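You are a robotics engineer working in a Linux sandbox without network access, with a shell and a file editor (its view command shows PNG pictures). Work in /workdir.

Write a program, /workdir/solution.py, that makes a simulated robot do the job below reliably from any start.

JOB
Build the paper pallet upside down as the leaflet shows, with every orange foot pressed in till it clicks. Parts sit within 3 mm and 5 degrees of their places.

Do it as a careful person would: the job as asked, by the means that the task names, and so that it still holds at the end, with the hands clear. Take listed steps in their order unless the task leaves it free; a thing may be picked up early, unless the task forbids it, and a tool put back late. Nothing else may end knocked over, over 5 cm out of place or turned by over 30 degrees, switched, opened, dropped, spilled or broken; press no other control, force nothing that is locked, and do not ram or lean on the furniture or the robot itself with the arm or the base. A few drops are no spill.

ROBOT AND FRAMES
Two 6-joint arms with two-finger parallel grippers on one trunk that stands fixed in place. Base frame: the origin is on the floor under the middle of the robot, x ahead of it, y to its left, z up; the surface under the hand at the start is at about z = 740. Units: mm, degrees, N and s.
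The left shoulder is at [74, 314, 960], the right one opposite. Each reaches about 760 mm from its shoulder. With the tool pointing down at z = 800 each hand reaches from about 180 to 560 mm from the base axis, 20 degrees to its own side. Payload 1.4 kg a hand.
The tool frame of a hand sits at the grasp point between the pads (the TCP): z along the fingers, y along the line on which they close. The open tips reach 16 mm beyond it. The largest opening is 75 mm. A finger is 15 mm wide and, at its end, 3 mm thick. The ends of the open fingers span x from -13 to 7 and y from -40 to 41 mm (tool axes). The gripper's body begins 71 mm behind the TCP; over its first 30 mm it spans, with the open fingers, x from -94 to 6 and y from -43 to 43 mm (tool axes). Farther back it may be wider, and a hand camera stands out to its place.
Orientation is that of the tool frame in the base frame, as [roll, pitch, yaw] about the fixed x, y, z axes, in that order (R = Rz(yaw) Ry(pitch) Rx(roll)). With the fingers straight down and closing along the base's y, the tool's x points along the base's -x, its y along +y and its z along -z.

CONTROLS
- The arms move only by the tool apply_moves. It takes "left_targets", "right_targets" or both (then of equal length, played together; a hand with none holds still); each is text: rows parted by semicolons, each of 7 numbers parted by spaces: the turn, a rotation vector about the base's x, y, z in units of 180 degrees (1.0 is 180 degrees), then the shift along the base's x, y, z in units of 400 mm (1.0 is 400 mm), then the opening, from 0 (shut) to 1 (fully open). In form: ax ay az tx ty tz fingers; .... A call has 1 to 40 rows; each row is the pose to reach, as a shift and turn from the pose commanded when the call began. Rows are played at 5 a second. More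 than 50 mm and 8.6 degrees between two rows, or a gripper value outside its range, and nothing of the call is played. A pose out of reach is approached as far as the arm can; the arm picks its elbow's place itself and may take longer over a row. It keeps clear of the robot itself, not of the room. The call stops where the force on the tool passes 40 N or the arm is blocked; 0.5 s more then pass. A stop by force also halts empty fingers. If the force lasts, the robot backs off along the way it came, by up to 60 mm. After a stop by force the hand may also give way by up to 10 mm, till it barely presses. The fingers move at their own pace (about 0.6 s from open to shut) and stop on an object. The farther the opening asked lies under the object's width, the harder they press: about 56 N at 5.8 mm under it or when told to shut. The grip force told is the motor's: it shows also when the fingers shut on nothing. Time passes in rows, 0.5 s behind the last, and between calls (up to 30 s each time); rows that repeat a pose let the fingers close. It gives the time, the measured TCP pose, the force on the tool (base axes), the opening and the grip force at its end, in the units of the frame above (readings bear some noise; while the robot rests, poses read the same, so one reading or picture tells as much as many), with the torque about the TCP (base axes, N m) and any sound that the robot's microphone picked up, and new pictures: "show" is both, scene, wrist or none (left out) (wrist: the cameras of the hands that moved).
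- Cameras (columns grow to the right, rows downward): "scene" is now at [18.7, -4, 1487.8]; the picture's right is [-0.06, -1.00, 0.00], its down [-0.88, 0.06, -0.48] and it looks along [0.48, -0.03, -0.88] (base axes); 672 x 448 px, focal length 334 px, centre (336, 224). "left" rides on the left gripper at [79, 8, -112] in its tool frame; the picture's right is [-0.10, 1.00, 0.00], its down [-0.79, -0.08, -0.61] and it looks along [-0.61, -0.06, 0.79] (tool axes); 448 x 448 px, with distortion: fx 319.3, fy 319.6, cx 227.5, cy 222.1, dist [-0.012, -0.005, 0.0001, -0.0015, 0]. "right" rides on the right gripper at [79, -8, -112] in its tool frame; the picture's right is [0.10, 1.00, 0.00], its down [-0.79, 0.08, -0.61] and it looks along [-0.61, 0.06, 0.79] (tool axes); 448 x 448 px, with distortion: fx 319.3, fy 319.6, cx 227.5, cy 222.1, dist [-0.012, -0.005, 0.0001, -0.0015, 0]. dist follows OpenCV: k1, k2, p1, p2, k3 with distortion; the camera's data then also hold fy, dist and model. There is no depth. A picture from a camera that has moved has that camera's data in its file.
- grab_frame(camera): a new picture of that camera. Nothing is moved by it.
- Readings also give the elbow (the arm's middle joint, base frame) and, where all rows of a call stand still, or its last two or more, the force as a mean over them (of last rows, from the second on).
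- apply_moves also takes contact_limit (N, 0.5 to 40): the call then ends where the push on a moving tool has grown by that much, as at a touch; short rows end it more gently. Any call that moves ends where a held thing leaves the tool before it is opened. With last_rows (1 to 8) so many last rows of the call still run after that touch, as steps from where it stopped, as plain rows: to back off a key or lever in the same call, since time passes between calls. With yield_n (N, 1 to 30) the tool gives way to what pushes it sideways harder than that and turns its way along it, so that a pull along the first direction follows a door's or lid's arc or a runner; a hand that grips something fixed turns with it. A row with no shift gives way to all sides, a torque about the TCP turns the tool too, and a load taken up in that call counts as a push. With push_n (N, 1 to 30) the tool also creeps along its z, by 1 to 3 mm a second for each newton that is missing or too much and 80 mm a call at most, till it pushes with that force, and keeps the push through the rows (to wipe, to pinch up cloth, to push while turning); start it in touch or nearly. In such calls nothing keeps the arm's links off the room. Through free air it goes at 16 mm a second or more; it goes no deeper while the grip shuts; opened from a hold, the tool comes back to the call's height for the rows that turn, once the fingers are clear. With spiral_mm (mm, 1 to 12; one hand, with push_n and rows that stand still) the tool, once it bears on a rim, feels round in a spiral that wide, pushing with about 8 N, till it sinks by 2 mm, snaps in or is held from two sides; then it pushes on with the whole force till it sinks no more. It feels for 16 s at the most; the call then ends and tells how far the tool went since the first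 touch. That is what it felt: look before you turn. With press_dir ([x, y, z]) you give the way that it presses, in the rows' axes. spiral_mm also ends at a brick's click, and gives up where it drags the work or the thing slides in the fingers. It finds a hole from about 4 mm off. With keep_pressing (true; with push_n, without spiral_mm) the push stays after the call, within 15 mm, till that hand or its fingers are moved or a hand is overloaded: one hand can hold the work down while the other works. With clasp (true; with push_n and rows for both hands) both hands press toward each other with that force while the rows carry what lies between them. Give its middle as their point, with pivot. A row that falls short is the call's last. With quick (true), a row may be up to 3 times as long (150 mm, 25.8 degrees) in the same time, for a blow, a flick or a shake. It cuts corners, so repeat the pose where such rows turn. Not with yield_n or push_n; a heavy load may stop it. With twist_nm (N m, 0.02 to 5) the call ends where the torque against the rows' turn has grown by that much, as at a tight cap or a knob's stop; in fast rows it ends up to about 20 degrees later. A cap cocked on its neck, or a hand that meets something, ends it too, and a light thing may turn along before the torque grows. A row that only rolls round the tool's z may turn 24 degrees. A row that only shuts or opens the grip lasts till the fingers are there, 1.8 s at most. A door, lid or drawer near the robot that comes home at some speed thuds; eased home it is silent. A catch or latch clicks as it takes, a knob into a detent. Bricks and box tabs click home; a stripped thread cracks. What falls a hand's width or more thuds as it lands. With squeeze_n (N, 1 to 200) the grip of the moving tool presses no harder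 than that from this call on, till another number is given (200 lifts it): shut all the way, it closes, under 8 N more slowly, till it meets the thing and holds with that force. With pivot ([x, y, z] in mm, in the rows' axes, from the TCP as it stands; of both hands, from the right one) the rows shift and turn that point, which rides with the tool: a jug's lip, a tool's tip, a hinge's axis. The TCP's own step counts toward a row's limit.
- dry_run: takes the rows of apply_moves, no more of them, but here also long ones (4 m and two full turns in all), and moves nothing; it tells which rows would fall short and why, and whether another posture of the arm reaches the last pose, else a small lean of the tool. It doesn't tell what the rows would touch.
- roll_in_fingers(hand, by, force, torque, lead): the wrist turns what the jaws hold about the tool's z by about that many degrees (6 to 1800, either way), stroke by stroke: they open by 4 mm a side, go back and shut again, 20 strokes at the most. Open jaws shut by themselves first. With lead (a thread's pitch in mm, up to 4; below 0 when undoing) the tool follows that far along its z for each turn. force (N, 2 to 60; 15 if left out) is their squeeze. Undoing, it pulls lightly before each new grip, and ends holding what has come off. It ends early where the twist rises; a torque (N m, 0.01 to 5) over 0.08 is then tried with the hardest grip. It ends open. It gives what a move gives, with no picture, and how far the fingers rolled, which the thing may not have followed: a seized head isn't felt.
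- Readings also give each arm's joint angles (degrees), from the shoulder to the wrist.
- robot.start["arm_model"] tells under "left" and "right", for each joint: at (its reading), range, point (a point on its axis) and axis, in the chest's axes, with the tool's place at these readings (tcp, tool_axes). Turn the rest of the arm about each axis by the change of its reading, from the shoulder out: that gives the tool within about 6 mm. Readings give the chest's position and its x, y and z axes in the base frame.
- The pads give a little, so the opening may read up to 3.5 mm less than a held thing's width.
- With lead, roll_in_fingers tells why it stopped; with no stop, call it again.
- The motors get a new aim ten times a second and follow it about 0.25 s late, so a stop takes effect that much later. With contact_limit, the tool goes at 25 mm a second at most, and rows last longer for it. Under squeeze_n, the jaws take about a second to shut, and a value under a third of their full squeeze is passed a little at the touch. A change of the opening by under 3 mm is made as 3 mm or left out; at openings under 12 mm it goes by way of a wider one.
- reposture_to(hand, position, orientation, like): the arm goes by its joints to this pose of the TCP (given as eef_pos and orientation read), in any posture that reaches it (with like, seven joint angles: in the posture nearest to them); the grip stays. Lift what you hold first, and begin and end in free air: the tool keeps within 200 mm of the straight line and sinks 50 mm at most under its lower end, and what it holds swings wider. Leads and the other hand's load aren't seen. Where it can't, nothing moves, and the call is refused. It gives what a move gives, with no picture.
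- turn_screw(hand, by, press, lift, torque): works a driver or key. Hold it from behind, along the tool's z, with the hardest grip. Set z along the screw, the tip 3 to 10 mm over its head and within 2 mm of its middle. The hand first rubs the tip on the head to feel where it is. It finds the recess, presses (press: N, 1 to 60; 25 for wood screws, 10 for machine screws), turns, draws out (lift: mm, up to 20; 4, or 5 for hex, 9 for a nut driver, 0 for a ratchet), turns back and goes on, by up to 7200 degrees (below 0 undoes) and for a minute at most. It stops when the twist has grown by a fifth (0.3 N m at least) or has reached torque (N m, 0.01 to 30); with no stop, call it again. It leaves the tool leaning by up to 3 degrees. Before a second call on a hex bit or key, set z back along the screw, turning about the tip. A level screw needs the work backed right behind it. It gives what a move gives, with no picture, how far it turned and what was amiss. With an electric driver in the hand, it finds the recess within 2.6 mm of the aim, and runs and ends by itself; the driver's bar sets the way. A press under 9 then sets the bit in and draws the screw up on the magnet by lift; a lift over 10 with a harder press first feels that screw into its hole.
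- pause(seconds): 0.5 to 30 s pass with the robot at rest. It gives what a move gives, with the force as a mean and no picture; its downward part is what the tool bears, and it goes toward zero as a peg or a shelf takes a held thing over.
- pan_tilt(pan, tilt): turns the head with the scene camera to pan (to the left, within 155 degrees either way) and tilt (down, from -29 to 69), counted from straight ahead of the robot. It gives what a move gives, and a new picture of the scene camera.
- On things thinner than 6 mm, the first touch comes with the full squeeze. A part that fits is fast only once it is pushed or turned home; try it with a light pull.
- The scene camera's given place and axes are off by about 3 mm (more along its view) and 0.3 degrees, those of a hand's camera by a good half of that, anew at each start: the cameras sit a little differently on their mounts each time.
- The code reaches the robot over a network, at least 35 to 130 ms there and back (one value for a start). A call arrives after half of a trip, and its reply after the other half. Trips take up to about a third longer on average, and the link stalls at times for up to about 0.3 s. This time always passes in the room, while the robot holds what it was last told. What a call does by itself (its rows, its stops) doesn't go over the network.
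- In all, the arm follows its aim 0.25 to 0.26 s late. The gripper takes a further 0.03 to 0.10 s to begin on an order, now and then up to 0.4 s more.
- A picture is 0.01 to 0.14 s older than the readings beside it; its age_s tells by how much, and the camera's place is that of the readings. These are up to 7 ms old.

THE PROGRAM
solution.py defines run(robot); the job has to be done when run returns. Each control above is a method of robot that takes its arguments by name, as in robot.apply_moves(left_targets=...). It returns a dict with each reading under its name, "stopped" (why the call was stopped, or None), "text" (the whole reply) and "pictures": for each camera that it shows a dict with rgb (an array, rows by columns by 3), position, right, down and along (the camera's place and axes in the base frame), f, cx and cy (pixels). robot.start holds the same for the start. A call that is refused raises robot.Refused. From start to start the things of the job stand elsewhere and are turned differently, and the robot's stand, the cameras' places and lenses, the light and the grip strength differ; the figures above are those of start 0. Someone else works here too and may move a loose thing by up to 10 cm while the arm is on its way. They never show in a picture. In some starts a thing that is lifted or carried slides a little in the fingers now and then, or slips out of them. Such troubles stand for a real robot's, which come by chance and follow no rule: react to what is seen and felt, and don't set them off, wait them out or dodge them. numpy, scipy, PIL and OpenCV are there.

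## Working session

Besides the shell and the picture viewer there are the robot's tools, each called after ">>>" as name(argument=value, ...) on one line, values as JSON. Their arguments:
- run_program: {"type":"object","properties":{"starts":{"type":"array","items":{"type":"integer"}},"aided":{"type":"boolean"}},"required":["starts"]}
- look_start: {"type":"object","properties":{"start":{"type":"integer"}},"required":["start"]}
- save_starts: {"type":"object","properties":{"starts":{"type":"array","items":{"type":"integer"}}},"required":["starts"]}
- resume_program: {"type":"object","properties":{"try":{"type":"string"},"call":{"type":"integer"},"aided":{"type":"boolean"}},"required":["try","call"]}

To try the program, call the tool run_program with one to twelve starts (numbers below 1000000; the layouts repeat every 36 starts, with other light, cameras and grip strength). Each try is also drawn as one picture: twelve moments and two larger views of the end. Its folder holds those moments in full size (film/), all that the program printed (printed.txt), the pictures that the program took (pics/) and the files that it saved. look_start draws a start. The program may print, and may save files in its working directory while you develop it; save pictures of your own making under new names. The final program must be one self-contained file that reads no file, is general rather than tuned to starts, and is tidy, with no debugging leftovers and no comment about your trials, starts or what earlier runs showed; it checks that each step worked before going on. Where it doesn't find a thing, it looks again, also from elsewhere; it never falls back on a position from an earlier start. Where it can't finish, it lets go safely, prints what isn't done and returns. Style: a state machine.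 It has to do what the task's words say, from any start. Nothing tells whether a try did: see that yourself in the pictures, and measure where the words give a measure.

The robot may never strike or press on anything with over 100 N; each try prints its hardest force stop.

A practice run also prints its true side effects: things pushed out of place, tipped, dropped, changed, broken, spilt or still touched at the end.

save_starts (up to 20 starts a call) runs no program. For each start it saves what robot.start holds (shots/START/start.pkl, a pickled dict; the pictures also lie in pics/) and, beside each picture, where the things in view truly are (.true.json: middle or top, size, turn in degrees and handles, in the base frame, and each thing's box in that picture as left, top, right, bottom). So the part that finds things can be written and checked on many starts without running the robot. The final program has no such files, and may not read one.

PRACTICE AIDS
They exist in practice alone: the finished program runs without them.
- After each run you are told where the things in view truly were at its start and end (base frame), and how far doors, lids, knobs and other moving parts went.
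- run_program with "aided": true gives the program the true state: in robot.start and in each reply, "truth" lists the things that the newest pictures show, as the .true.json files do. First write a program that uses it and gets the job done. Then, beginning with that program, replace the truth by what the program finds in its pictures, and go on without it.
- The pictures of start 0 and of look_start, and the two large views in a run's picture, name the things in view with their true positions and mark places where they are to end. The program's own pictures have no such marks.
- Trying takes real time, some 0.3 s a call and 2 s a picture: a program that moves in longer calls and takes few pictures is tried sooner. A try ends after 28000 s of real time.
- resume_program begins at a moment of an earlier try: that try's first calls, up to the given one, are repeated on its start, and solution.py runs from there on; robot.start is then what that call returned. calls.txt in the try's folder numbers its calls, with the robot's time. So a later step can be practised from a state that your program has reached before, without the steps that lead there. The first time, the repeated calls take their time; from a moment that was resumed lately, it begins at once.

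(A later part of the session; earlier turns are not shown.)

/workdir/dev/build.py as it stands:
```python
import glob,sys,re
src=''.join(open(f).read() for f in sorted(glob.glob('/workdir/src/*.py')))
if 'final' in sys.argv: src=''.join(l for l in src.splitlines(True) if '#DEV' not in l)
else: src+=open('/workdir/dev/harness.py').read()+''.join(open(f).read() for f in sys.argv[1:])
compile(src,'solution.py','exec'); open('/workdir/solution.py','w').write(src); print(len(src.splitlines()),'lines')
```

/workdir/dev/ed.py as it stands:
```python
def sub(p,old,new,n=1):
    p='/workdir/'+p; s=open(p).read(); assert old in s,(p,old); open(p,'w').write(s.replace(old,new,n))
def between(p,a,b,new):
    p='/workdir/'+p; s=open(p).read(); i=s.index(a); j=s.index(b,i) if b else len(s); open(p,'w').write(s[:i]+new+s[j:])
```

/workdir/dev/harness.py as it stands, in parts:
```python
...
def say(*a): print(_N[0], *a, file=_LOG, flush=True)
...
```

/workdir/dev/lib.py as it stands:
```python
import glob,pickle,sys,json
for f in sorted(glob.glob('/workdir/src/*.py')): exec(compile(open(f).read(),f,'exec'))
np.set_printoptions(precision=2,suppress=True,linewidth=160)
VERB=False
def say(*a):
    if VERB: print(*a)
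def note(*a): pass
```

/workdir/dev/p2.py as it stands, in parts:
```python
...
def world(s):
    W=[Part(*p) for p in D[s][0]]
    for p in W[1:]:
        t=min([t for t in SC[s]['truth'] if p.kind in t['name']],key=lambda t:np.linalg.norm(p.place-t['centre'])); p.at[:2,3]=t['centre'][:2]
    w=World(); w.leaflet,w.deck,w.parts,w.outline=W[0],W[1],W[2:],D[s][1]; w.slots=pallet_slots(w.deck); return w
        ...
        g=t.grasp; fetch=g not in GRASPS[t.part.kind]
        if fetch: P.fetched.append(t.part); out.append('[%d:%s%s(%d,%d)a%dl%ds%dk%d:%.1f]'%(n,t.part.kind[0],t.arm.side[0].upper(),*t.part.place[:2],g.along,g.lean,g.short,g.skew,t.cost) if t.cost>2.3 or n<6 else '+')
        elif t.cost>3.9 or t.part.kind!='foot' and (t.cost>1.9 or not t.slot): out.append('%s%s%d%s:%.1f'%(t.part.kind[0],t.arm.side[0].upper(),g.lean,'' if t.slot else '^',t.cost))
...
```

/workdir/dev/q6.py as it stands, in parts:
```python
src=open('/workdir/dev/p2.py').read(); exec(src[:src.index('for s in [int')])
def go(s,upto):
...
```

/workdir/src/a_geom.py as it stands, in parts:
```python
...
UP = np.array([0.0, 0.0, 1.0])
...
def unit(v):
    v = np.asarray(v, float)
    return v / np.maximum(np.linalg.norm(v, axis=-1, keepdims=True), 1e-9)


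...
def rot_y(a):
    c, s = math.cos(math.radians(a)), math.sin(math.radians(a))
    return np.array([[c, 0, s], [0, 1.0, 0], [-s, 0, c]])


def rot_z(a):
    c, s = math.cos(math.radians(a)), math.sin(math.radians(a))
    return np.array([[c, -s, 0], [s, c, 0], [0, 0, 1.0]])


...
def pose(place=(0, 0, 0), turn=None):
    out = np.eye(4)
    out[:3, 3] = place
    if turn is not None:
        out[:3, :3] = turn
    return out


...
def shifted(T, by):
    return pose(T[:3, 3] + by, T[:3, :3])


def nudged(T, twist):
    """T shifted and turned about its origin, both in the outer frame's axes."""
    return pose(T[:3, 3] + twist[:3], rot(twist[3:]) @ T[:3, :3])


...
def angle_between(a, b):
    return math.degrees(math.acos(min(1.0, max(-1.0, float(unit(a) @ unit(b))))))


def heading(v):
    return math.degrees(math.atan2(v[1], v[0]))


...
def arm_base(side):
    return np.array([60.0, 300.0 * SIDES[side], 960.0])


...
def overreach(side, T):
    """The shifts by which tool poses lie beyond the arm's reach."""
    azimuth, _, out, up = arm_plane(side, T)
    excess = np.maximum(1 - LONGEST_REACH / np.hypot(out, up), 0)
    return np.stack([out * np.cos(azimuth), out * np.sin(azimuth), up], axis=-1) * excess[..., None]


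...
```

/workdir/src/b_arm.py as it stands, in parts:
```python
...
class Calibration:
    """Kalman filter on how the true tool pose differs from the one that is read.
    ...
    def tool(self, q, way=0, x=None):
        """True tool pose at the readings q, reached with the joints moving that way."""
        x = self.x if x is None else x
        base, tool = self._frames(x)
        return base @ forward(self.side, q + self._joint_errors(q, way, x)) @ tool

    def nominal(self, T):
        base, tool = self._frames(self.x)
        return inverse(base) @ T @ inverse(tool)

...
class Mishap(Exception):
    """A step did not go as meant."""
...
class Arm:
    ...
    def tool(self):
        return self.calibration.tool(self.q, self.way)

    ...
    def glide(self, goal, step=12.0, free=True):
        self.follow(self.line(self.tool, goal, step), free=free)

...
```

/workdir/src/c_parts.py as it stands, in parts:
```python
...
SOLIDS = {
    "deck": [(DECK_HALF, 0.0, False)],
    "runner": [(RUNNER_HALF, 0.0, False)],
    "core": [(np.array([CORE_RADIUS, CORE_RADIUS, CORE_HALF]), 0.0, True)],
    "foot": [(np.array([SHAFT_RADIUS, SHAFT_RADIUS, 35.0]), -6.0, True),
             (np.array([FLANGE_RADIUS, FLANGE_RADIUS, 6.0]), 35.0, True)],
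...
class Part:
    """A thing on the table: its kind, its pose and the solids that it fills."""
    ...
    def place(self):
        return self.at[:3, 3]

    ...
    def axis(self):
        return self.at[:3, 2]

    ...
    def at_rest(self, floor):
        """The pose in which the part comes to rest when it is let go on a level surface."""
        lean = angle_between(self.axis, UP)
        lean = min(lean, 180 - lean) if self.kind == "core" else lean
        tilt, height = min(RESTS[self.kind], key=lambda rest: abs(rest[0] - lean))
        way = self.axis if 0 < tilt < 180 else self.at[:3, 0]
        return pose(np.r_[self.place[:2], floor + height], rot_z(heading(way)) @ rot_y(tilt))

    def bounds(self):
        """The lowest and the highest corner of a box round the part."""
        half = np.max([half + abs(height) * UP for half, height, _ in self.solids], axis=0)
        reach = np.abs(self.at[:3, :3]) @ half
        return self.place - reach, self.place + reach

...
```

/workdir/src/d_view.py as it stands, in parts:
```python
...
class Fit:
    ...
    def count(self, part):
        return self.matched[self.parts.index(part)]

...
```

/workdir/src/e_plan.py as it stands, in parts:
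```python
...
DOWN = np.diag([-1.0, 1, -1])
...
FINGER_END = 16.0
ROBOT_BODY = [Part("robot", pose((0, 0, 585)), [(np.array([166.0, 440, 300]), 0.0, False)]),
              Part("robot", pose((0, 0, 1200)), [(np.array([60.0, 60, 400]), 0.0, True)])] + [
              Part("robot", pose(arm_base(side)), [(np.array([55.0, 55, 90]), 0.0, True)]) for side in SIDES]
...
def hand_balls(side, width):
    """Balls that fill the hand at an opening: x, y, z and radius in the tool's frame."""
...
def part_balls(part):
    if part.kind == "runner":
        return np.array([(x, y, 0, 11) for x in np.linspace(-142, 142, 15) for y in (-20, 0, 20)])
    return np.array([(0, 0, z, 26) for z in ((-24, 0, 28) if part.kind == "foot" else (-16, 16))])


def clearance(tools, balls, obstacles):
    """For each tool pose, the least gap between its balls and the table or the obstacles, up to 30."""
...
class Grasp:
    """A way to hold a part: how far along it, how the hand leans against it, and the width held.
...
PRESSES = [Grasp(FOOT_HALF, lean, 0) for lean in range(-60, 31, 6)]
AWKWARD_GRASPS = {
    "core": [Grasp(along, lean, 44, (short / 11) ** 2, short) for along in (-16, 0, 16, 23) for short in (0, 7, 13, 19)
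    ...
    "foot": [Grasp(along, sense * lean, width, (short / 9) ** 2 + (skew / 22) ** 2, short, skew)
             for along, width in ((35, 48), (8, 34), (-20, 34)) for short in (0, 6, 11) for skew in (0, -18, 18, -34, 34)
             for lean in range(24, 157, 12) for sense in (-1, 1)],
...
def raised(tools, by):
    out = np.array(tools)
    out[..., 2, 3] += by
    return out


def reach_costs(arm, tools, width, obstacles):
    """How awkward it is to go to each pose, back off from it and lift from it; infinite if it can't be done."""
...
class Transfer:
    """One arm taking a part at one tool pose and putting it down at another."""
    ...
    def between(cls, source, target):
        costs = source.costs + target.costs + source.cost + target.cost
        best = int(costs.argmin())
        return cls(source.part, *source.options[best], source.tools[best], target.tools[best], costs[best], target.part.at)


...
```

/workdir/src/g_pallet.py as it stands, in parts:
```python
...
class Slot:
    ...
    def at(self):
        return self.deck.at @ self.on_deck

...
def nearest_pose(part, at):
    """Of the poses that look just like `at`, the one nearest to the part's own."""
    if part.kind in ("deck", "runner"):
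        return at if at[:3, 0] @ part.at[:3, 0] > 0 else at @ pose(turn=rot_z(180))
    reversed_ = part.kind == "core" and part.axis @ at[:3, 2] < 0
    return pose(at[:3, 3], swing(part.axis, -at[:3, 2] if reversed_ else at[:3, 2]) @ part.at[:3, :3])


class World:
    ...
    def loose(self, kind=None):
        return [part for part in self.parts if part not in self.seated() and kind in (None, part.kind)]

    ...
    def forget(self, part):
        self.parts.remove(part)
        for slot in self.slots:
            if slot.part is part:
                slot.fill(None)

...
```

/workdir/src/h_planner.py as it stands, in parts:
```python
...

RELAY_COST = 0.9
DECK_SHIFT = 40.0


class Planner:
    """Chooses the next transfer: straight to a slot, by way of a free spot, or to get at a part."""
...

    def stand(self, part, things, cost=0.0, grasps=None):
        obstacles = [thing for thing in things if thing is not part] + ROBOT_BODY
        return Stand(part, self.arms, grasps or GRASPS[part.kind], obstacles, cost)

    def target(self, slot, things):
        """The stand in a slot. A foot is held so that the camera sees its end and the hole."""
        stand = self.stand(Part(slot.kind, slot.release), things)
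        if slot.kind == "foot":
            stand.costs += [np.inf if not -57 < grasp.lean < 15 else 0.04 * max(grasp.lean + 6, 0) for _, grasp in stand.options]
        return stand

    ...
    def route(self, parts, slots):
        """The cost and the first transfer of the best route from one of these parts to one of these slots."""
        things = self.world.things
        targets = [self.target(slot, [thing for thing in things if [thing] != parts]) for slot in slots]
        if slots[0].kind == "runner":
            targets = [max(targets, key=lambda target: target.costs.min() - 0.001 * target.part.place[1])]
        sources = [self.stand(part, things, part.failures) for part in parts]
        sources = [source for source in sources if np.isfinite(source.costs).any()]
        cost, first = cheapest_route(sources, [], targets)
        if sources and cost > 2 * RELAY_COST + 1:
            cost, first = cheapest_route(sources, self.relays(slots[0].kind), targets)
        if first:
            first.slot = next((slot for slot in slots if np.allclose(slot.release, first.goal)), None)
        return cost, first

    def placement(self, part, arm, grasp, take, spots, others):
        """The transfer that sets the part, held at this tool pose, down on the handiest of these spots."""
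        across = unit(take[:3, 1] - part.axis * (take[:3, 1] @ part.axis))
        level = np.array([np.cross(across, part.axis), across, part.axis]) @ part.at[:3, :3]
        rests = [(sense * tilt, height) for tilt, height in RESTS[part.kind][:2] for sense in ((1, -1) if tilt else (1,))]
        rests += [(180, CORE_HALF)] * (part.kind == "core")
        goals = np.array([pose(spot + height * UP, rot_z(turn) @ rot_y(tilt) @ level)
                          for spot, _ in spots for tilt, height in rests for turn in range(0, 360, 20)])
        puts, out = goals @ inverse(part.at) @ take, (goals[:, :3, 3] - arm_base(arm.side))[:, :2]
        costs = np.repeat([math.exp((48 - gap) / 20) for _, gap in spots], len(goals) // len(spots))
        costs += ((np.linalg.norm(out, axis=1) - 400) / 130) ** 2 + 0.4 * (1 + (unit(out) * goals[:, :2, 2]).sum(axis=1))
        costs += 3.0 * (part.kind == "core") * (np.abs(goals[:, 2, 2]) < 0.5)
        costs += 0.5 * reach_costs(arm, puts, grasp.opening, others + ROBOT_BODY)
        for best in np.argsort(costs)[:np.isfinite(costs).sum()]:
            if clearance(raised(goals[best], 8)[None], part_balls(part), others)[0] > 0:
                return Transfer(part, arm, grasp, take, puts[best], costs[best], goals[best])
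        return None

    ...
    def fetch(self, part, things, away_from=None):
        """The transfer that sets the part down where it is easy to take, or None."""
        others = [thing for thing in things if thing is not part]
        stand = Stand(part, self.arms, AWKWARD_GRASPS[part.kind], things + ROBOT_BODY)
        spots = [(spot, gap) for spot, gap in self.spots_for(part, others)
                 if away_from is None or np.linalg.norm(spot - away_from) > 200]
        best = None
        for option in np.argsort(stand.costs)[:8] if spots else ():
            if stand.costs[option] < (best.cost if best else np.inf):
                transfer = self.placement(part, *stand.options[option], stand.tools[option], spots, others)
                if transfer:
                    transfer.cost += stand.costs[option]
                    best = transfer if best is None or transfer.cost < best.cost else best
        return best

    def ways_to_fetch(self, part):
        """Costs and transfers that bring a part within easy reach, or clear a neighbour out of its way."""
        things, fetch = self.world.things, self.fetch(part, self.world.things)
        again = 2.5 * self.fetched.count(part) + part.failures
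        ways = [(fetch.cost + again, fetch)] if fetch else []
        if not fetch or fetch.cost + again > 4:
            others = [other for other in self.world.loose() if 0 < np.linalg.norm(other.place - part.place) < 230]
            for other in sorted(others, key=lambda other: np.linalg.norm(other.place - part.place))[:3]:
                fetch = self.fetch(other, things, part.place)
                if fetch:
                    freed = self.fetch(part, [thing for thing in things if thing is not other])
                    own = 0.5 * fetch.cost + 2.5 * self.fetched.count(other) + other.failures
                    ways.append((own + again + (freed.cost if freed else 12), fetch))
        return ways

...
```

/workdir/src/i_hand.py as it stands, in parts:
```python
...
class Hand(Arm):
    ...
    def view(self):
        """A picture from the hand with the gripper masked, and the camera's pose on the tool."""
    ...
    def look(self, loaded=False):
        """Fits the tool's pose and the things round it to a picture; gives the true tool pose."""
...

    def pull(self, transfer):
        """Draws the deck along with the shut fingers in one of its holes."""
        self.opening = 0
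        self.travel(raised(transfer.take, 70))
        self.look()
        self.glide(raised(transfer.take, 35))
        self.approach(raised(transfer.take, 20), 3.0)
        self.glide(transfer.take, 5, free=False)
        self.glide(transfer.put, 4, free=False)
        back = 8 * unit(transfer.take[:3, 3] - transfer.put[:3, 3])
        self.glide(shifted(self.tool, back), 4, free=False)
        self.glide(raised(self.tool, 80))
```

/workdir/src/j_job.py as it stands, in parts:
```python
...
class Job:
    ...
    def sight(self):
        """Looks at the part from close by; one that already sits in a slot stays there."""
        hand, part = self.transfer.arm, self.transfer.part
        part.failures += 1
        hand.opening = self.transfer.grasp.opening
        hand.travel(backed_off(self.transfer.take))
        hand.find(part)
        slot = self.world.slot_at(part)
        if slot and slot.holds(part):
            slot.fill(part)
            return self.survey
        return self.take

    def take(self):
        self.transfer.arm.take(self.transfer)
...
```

```bash
cd /workdir; cat > /tmp/e.py <<'E'
exec(open('dev/ed.py').read())
sub('src/h_planner.py','''DECK_SHIFT = 40.0
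''','''DECK_SHIFT = 40.0
RAKE_TURNS = np.array([rot_z(yaw) @ rot_y(-lean) @ DOWN @ rot_z(roll)
                       for yaw in (-20, 0, 20) for lean in range(22, 77, 6) for roll in range(-90, 91, 30)])
''')
sub('src/h_planner.py','''        if slots[0].kind == "runner":
            targets = [max(targets, key=lambda target: target.costs.min() - 0.001 * target.part.place[1])]
''','')
sub('src/h_planner.py','''        things = self.world.things
        targets = [self.target(''','''        things = self.world.things
        if slots[0].kind == "runner" and parts:
            base = arm_base(self.nearest_arm(np.mean([part.place for part in self.world.loose("runner")], axis=0)).side)
            slots = [max(slots, key=lambda slot: np.linalg.norm(slot.at[:3, 3] - base))]
        targets = [self.target(''')
sub('src/h_planner.py','''    def stand(self, part, things''','''    def nearest_arm(self, place):
        return min(self.arms, key=lambda arm: np.linalg.norm(place - arm_base(arm.side)))

    def stand(self, part, things''')
between('src/h_planner.py','        goals = np.array([pose(spot + height','        puts, out = goals','''        rests = [pose(height * UP, rot_y(tilt) @ level) for tilt, height in rests]
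        rests.append(shifted(nearest_pose(part, part.at_rest(0)), -part.place * [1, 1, 0]))
        goals = np.array([pose(spot, rot_z(turn)) @ rest for spot, _ in spots for rest in rests for turn in range(0, 360, 20)])
''')
between('src/h_planner.py','''        best = None
        for option in np.argsort(stand.costs)[:8]''','    def ways_to_fetch','''        best, order = None if away_from is not None else self.rake(part, others), np.argsort(stand.costs)
        for option in np.r_[order[:6], order[6:120:8]] if spots else ():
            if stand.costs[option] + 0.3 < (best.cost if best else np.inf):
                transfer = self.placement(part, *stand.options[option], stand.tools[option], spots, others)
                if transfer:
                    transfer.cost += stand.costs[option]
                    best = transfer if best is None or transfer.cost < best.cost else best
        return best

    def rake_ways(self, part, home, others):
        """Costs and shifts by which a part could be drawn this way or near it; a lying part rolls best broadside."""
        ways = []
        for way in [rot_z(angle) @ home for angle in range(-48, 49, 12)]:
            lengths = np.arange(15, 106, 15)
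            gaps = clearance(np.array([shifted(part.at, length * way + 8 * UP) for length in lengths]), part_balls(part), others)
            length = 15 * np.cumprod(gaps > np.minimum(gaps[0], 2) - 1).sum()
            if length >= 45:
                ways.append((abs(way @ part.axis) * np.linalg.norm(np.cross(way, part.axis)) + 30 / (length * way @ home), length * way))
        return sorted(ways, key=lambda way: way[0])[:2]

    def rake(self, part, others):
        """The pull with the shut fingers, from behind a far part or in a core's bore, that draws it nearer; or None."""
        arm = self.nearest_arm(part.place)
        home = (arm_base(arm.side) - part.place) * [1, 1, 0]
        if part.kind == "runner" or np.linalg.norm(home) < 600:
            return None
        upright, best = abs(part.axis[2]) > 0.8, None
        top = part.place + UP * (part.bounds()[1][2] - part.place[2] if upright else SOLIDS[part.kind][0][0][0])
        turns = rot_z(heading(-home)) @ RAKE_TURNS
        for way_cost, shift in self.rake_ways(part, unit(home), others):
            hooks = [(behind, depth, (12 / depth) ** 2) for behind in range(24, 65, 8) for depth in (11, 18, 26)]
            obstacles = others + [part] + ROBOT_BODY
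            if upright and part.kind == "core":
                hooks, obstacles = [(-short, 8, 1.5 + short / 8) for short in (0, 4, 8)], others + ROBOT_BODY
                shift = 60 * unit(shift) - 15 * UP
            tools = np.array([pose(top - behind * unit(shift * [1, 1, 0]) - depth * UP, turn) @ pose(-FINGER_END * UP)
                              for behind, depth, _ in hooks for turn in turns])
            costs = reach_costs(arm, tools, 0, obstacles) + np.repeat([cost for _, _, cost in hooks], len(turns)) + way_cost
            for option in np.argsort(costs)[:min(np.isfinite(costs).sum(), 60)]:
                way = np.array([shifted(tools[option], share * shift) for share in (0.25, 0.5, 0.75, 1)])
                if costs[option] < (best.cost if best else np.inf) and clearance(way, hand_balls(arm.side, 0), others).min() > 1:
                    best = Transfer(part, arm, PRESSES[0], tools[option], way[-1], costs[option], shifted(part.at, shift * [1, 1, 0]))
        return best

''')
sub('src/e_plan.py','''for along, width in ((35, 48), (8, 34), (-20, 34))''','''for along, width in ((35, 48), (8, 34), (-14, 34), (-30, 34))''')
sub('dev/p2.py',"t.cost) if t.cost>2.3 or n<6 else '+')","t.cost)+'RAKE%s'%(t.goal[:2,3]-t.part.place[:2]).round()*(not g.width) if t.cost>2.3 or n<6 or not g.width else '+')")
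E
python /tmp/e.py; (python dev/p2.py 0 2 18 8 19 > /tmp/a.txt &  python dev/p2.py 1 12 22 14 34 33 > /tmp/b.txt; wait); cut -c1-500 /tmp/a.txt /tmp/b.txt
```

```text
0 17s 21 h0.5 rR-36:2.8 [12:fL(661,462)a41l-60s0k0:1.5]RAKE[-66. -82.] [13:fL(764,421)a35l36s11k-18:2.7] [16:fL(764,262)a35l36s6k-34:3.5] +
2 18s 19 h0.5 rL-45:5.5 rR-18:2.1 fL-66^:4.3 + + +
18 9s 21 h0.5 cL-32^:1.5 rR-27:2.5 fL30^:4.0 fL-72^:4.4 + [19:fL(772,206)a-30l-132s11k0:3.3] fL-54:4.0
8 24s 26 h0.7 [0:fL(731,102)a-14l-132s11k18:4.6] cL-48^:2.1 rR-45:3.9 fL-72^:4.5 fL-72^:4.5 + + [22:fL(707,313)a41l-60s0k0:2.1]RAKE[-105.   -2.] +
19 12s 20 h0.5 cR-56:3.2 rR-18:2.1 + [18:fL(762,357)a-30l-132s11k-18:3.1]
1 13s 20 h0.5 [0:fL(671,154)a35l-132s0k-18:2.7] [6:cL(816,311)a41l-60s0k0:4.3]RAKE[-54. -25.] cL-56:2.2 rR-45:5.0 fL30^:4.2 +
12 27s 25 h0.5 rR-18^:3.6 rR-18:1.9 fL30^:4.1 + + + +
22 20s 23 h0.5 rR-27:2.5 fL36^:4.4 + + +
14 39s 18 h0.5 cR-56:1.9 rR-27:2.4 rR-36:2.8 + + [14:fL(682,297)a41l-60s0k0:1.5]RAKE[-105.    1.] + STUCK foot [(761.0, 372.0, 100)]
34 15s 20 h0.5 rR-45:3.3 + + [17:fL(736,411)a41l-60s0k0:3.7]RAKE[-102.   27.] +
33 27s 23 h0.5 rR-45:5.0 + [14:fL(693,340)a41l-60s0k0:2.1]RAKE[-105.   -7.] [15:fL(695,432)a41l-60s0k0:2.5]RAKE[-105.    0.] [17:fL(679,219)a41l-60s0k0:2.6]RAKE[-45.   6.] + +
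```

```bash
cd /workdir; cat > dev/q7.py <<'E'
exec(open('/workdir/dev/lib.py').read())
class A:
    def __init__(s,side): s.side=side; s.calibration=Calibration(side)
arm=A('left')
for r in (660,680,705,725):
    part=Part('foot',pose((60+r,300,761),rot_z(90)@rot_y(84.1))); top=part.place+16.8*UP
    for roll in (0,30,45,60,75,90,110):
        out=[]
        turns=np.array([rot_z(yaw)@rot_y(-lean)@DOWN@rot_z(s*roll) for yaw in range(-30,31,10) for lean in range(30,85,3) for s in (-1,1)])
        for depth in (0,6,12,18):
            best=(0,)
            for behind in range(8,70,4):
                tools=np.array([pose(top+[behind,0,-depth],t)@pose(-16*UP) for t in turns])
                c=reach_costs(arm,tools,0,[]); ok=np.isfinite(c)
                if ok.any():
                    g=clearance(tools[ok],hand_balls('left',0),[part]); k=g.argmax()
                    if g[k]>-1: best=(behind,round(angle_between(tools[ok][k][:3,2],-UP)),round(float(g[k])),round(float(c[ok][k]),1))
            out.append('d%d:%s'%(depth,best))
        print(r,roll,*out)
E
python dev/q7.py
```

```text
660 0 d0:(68, 60, 12, 1.8) d6:(68, 60, 6, 2.2) d12:(64, 57, 9, 2.3) d18:(64, 57, 3, 3.4)
660 30 d0:(68, 57, 24, 2.8) d6:(68, 60, 18, 2.7) d12:(68, 60, 13, 2.9) d18:(68, 57, 7, 2.4)
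660 45 d0:(68, 57, 21, 2.2) d6:(68, 57, 16, 2.2) d12:(68, 57, 11, 2.3) d18:(68, 57, 5, 2.4)
660 60 d0:(68, 54, 22, 2.2) d6:(68, 54, 17, 2.3) d12:(68, 54, 11, 2.3) d18:(68, 54, 6, 2.4)
660 75 d0:(68, 51, 22, 2.4) d6:(68, 51, 17, 2.4) d12:(68, 51, 11, 2.5) d18:(68, 51, 5, 2.6)
660 90 d0:(68, 48, 23, 2.6) d6:(68, 48, 18, 2.6) d12:(68, 48, 13, 2.7) d18:(68, 48, 7, 2.8)
660 110 d0:(68, 48, 14, 2.5) d6:(68, 48, 8, 2.5) d12:(68, 48, 3, 2.5) d18:(0,)
680 0 d0:(60, 63, 3, 3.0) d6:(52, 60, 6, 2.4) d12:(44, 57, 5, 2.3) d18:(44, 57, -1, 3.4)
680 30 d0:(68, 66, 9, 3.3) d6:(68, 66, 3, 3.2) d12:(64, 63, 5, 3.2) d18:(0,)
680 45 d0:(68, 63, 15, 2.6) d6:(68, 63, 9, 2.7) d12:(68, 63, 3, 2.8) d18:(0,)
680 60 d0:(68, 60, 15, 3.3) d6:(68, 63, 7, 2.5) d12:(68, 63, 1, 2.5) d18:(0,)
680 75 d0:(68, 60, 13, 2.5) d6:(68, 60, 7, 2.5) d12:(68, 63, 1, 3.2) d18:(0,)
680 90 d0:(68, 57, 14, 2.6) d6:(68, 57, 8, 2.6) d12:(68, 57, 3, 2.7) d18:(64, 54, -1, 3.3)
680 110 d0:(68, 57, 5, 2.9) d6:(68, 57, -1, 2.9) d12:(0,) d18:(0,)
705 0 d0:(36, 63, 3, 3.2) d6:(28, 60, 0, 2.7) d12:(0,) d18:(0,)
705 30 d0:(52, 69, 1, 4.6) d6:(44, 66, 2, 3.7) d12:(0,) d18:(0,)
705 45 d0:(60, 72, 4, 3.5) d6:(56, 69, 0, 3.7) d12:(0,) d18:(0,)
705 60 d0:(64, 75, 0, 4.4) d6:(52, 66, 1, 3.2) d12:(0,) d18:(0,)
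705 75 d0:(64, 72, -1, 3.5) d6:(52, 63, 0, 3.2) d12:(0,) d18:(0,)
705 90 d0:(64, 69, 0, 3.5) d6:(56, 63, 0, 3.3) d12:(0,) d18:(0,)
705 110 d0:(52, 57, 2, 4.1) d6:(0,) d12:(0,) d18:(0,)
725 0 d0:(16, 63, 0, 3.2) d6:(0,) d12:(0,) d18:(0,)
725 30 d0:(32, 69, 1, 4.6) d6:(0,) d12:(0,) d18:(0,)
725 45 d0:(40, 72, 0, 3.5) d6:(0,) d12:(0,) d18:(0,)
725 60 d0:(40, 69, 1, 3.7) d6:(0,) d12:(0,) d18:(0,)
725 75 d0:(44, 72, 0, 3.7) d6:(0,) d12:(0,) d18:(0,)
725 90 d0:(44, 69, 0, 3.5) d6:(0,) d12:(0,) d18:(0,)
725 110 d0:(36, 60, -1, 4.0) d6:(0,) d12:(0,) d18:(0,)
```

```bash
cd /workdir; cat > /tmp/e.py <<'E'
exec(open('dev/ed.py').read())
between('src/h_planner.py','    def rake_ways(self','    def ways_to_fetch','''    def rake_ways(self, part, home, others):
        """Costs, directions and lengths of the best clear ways homeward; a lying part rolls broadside."""
        ways = []
        for way in [rot_z(angle) @ home for angle in range(-60, 61, 12)]:
            poses = np.array([shifted(part.at, length * way + 8 * UP) for length in range(15, 91, 15)])
            gaps = clearance(poses, part_balls(part), others)
            length = 15 * np.cumprod(gaps > min(gaps[0], 2) - 1).sum()
            if length >= 45:
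                ways.append((3 * (way @ part.axis) ** 2 + 30 / (length * way @ home), way, length))
        return sorted(ways, key=lambda way: way[0])[:2]

    def rake(self, part, others):
        """The stroke of the shut fingers, over a far part or in a core's bore, that draws it nearer; or None."""
        arm = self.nearest_arm(part.place)
        home = (arm_base(arm.side) - part.place) * [1, 1, 0]
        if part.kind == "runner" or np.linalg.norm(home) < 600:
            return None
        upright, balls, best = abs(part.axis[2]) > 0.8, hand_balls(arm.side, 0), None
        top = part.place + UP * (part.bounds()[1][2] - part.place[2] if upright else SOLIDS[part.kind][0][0][0])
        by_bore = upright and part.kind == "core"
        hooks = np.array([(-short, 8, 2.5 + short / 8) for short in (0, 4, 8)] if by_bore else
                         [(behind, depth, 25 / behind - depth / 30) for behind in (32, 40, 48, 56) for depth in (3, 10, 17)])
        turns = rot_z(heading(-home)) @ RAKE_TURNS
        for way_cost, way, length in self.rake_ways(part, unit(home), others):
            tips = np.array([pose(top - behind * way - depth * UP, turn) for behind, depth, _ in hooks for turn in turns])
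            tools, (behind, depth, costs) = tips @ pose(-FINGER_END * UP), np.repeat(hooks, len(turns), axis=0).T
            costs = costs + way_cost + 0.35 * reach_costs(arm, tools, 0, others + ROBOT_BODY)
            options = np.argsort(costs)[:np.isfinite(costs).sum()]
            if len(options) and not by_bore:
                options = options[clearance(tools[options], balls, [part]) > -2]
            for option in options[:60]:
                stroke = 60 if by_bore else min(length + 15, 2 * behind[option])
                twist = np.r_[stroke * way - (21 - depth[option]) * UP, 12 * np.cross(unit(home), UP)]
                path = np.array([nudged(tips[option], share * twist) for share in (0.25, 0.5, 0.75, 1)]) @ pose(-FINGER_END * UP)
                if (costs[option] < (best.cost if best else np.inf) and clearance(path, balls, others).min() > 1
                        and not overreach(arm.side, arm.calibration.nominal(path)).any()):
                    best = Transfer(part, arm, STROKE, tools[option], path[-1], costs[option], shifted(part.at, 0.6 * stroke * way))
        return best

''')
sub('src/e_plan.py','AWKWARD_GRASPS = {','STROKE = Grasp(0, 0, 0)\nAWKWARD_GRASPS = {')
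E
python /tmp/e.py; (python dev/p2.py 0 2 18 8 19 > /tmp/a.txt &  python dev/p2.py 1 14 34 33 > /tmp/b.txt; wait); cut -c1-500 /tmp/a.txt /tmp/b.txt
```

```text
0 30s 22 h0.5 rR-36:2.8 [12:fL(661,462)a0l0s0k0:0.5]RAKE[-40. -49.] [13:fL(764,262)a0l0s0k0:1.8]RAKE[-30.  24.] [14:fL(764,421)a0l0s0k0:1.9]RAKE[-30.  24.] fL36^:4.7 [17:fL(734,286)a0l0s0k0:0.9]RAKE[-50.  38.] +
2 21s 20 h0.5 rL-45:5.5 rR-18:2.1 fL-66^:4.3 + [15:fL(663,375)a0l0s0k0:1.3]RAKE[-38.  50.] + +
18 14s 26 h0.5 cL-32^:1.5 rR-27:2.5 fL30^:4.0 fL-72^:4.4 + [19:fL(772,206)a0l0s0k0:2.5]RAKE[-18.  44.] [20:fL(753,250)a0l0s0k0:1.5]RAKE[-32. -48.] [21:fL(721,202)a0l0s0k0:1.8]RAKE[-28. -35.] [22:fL(693,167)a0l0s0k0:1.8]RAKE[-15.  46.] [23:fL(678,212)a0l0s0k0:1.4]RAKE[-33. -43.] +
8 35s 25 h0.7 [0:fL(731,102)a-14l-132s11k18:4.6] cL-48^:2.1 rR-45:3.9 fL-72^:4.5 fL-72^:4.5 [17:fL(707,313)a0l0s0k0:0.6]RAKE[-54.  -1.] + + +
19 28s 24 h0.5 cR-56:3.2 rR-18:2.1 [16:fL(655,453)a0l0s0k0:1.2]RAKE[-17. -61.] [17:fL(762,357)a0l0s0k0:2.5]RAKE[-51. -28.] [18:fL(711,329)a0l0s0k0:0.8]RAKE[-29. -56.] + [21:fL(682,273)a0l0s0k0:0.8]RAKE[-34. -53.] +
1 12s 21 h0.5 [0:fL(671,154)a35l-132s0k-18:2.7] [6:cL(816,311)a0l0s0k0:3.7]RAKE[-29.  21.] cL-62:4.7 rR-45:5.0 fL30^:4.2 [18:fL(686,311)a0l0s0k0:0.7]RAKE[-32.  54.] +
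14 64s 26 h0.5 cR-56:1.9 rR-27:2.4 rR-36:2.8 [10:fL(682,297)a0l0s0k0:0.5]RAKE[-54.   0.] + + [15:fL(670,200)a0l0s0k0:1.4]RAKE[-29. -35.] [16:fL(761,372)a0l0s0k0:1.6]RAKE[-48.  -5.] [17:fL(713,367)a0l0s0k0:1.0]RAKE[-36.  -4.] + + [23:fL(677,363)a0l0s0k0:0.4]RAKE[-63.  -6.] fL-66^:4.6
34 34s 23 h0.5 rR-45:3.3 [13:fL(736,411)a0l0s0k0:1.2]RAKE[-46.  12.] [14:fL(622,27)a0l0s0k0:1.5]RAKE[-3. 38.] + [17:fL(689,423)a0l0s0k0:0.5]RAKE[-61.  14.] [18:fL(619,65)a0l0s0k0:1.2]RAKE[-8. 62.] + +
33 67s 24 h0.5 rR-45:5.0 [12:fL(695,432)a0l0s0k0:0.6]RAKE[-58.   0.] [13:fL(679,219)a0l0s0k0:1.0]RAKE[-34.  12.] + [16:fL(693,340)a0l0s0k0:0.6]RAKE[-63.  -4.] + fL-72^:6.3 +
```

```bash
cd /workdir; cat > /tmp/e.py <<'E'
exec(open('dev/ed.py').read())
sub('src/h_planner.py','for angle in range(-60, 61, 12)]:\n            poses','for angle in range(-48, 49, 12)]:\n            poses')
sub('src/h_planner.py','costs = costs + way_cost + 0.35 *','costs = RAKE_COST + costs + way_cost + 0.35 *')
sub('src/h_planner.py','RELAY_COST = 0.9\n','RELAY_COST, RAKE_COST = 0.9, 1.1\n')
sub('src/h_planner.py','2.5 + short / 8','1.5 + short / 8')
sub('src/h_planner.py','''        best, order = None if away_from is not None else self.rake(part, others), np.argsort(stand.costs)
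''','''        best, order = None, np.argsort(stand.costs)
''')
sub('src/h_planner.py','''                    best = transfer if best is None or transfer.cost < best.cost else best
        return best
''','''                    best = transfer if best is None or transfer.cost < best.cost else best
        rake = self.rake(part, others) if away_from is None and not (best and best.cost < 2.2) else None
        return min(filter(None, (best, rake)), key=lambda transfer: transfer.cost, default=None)
''')
sub('src/h_planner.py','''        again = 2.5 * self.fetched.count(part) + part.failures
''','''        again = 2.5 * self.fetched.count(part) + part.failures
''')
sub('src/i_hand.py','''    def pull(self, transfer):''','''    def rake(self, transfer):
        """Strokes the part that has just been found toward the robot."""
        moved = transfer.part.place - transfer.origin[:3, 3]
        if np.linalg.norm(moved) > 20:
            raise Mishap("a %s lies otherwise than planned" % transfer.part.kind)
        self.glide(raised(shifted(transfer.take, moved), 25))
        self.look()
        moved = transfer.part.place - transfer.origin[:3, 3]
        self.glide(raised(shifted(transfer.take, moved), -3), 4, free=False)
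        say("   hooked", transfer.take[:3, 3] + moved - self.tool[:3, 3], self.force)  #DEV
        self.link.view(self.side)  #DEV
        self.glide(shifted(transfer.put, moved), 4, free=False)
        say("   raked", transfer.put[:3, 3] + moved - self.tool[:3, 3], self.force)  #DEV
        self.link.view(self.side)  #DEV
        self.glide(raised(self.tool, 70))

    def pull(self, transfer):''')
sub('src/j_job.py','''        return self.take

    def take(self):''','''        return self.rake if self.transfer.grasp is STROKE else self.take

    def rake(self):
        self.transfer.arm.rake(self.transfer)
        self.world.forget(self.transfer.part)
        return self.survey

    def take(self):''')
sub('dev/p2.py',"if fetch: P.fetched.append(t.part);","if fetch: P.fetched+=[t.part]*bool(g.width);")
E
python /tmp/e.py; (python dev/p2.py 0 2 18 8 19 > /tmp/a.txt &  python dev/p2.py 1 14 34 33 > /tmp/b.txt; wait); cut -c1-500 /tmp/a.txt /tmp/b.txt; python dev/build.py
```

```text
0 16s 22 h0.5 rR-36:2.8 [12:fL(661,462)a0l0s0k0:1.6]RAKE[-40. -49.] + [15:fL(764,421)a35l36s11k-18:2.7] [18:fL(764,262)a0l0s0k0:2.7]RAKE[-37.  30.] +
2 16s 19 h0.5 rL-45:5.5 rR-18:2.1 fL-66^:4.3 + + +
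18 7s 21 h0.5 cL-32^:1.5 rR-27:2.5 fL30^:4.0 fL-72^:4.4 + [19:fL(772,206)a-30l-132s11k0:3.3] fL-54:4.0
8 20s 25 h0.7 [0:fL(731,102)a-14l-132s11k18:4.6] cL-48^:2.1 rR-45:3.9 fL-72^:4.5 fL-72^:4.5 + + [22:fL(707,313)a0l0s0k0:1.7]RAKE[-58.  -1.] +
19 9s 20 h0.5 cR-56:3.2 rR-18:2.1 + [18:fL(762,357)a-30l-132s11k-18:3.1]
1 11s 20 h0.5 [0:fL(671,154)a35l-132s0k-18:2.7] [6:cL(816,311)a0l0s0k0:3.8]RAKE[-29.  21.] cL-62:4.7 rR-45:5.0 fL30^:4.2 +
14 24s 23 h0.5 cR-56:1.9 rR-27:2.4 rR-36:2.8 + + + + [19:fL(761,372)a0l0s0k0:2.7]RAKE[-57.  -6.] [20:fL(703,366)a0l0s0k0:1.7]RAKE[-57.  -6.] +
34 17s 21 h0.5 rR-45:3.3 + + [17:fL(736,411)a0l0s0k0:2.3]RAKE[-46.  12.] [18:fL(689,423)a0l0s0k0:1.6]RAKE[-61.  14.] +
33 23s 25 h0.5 rR-45:5.0 + [14:fL(695,432)a0l0s0k0:1.7]RAKE[-58.   0.] [15:fL(693,340)a0l0s0k0:1.7]RAKE[-63.  -4.] + + [22:fL(679,219)a0l0s0k0:1.9]RAKE[-34.  12.] +
2172 lines
```

```bash
cd /workdir; cat > /tmp/e.py <<'E'
exec(open('dev/ed.py').read())
sub('src/j_job.py','''        self.world.forget(self.transfer.part)
        return self.survey

    def take(self):''','''        return self.survey

    def take(self):''')
E
python /tmp/e.py; python dev/build.py
```

```text
2171 lines
```

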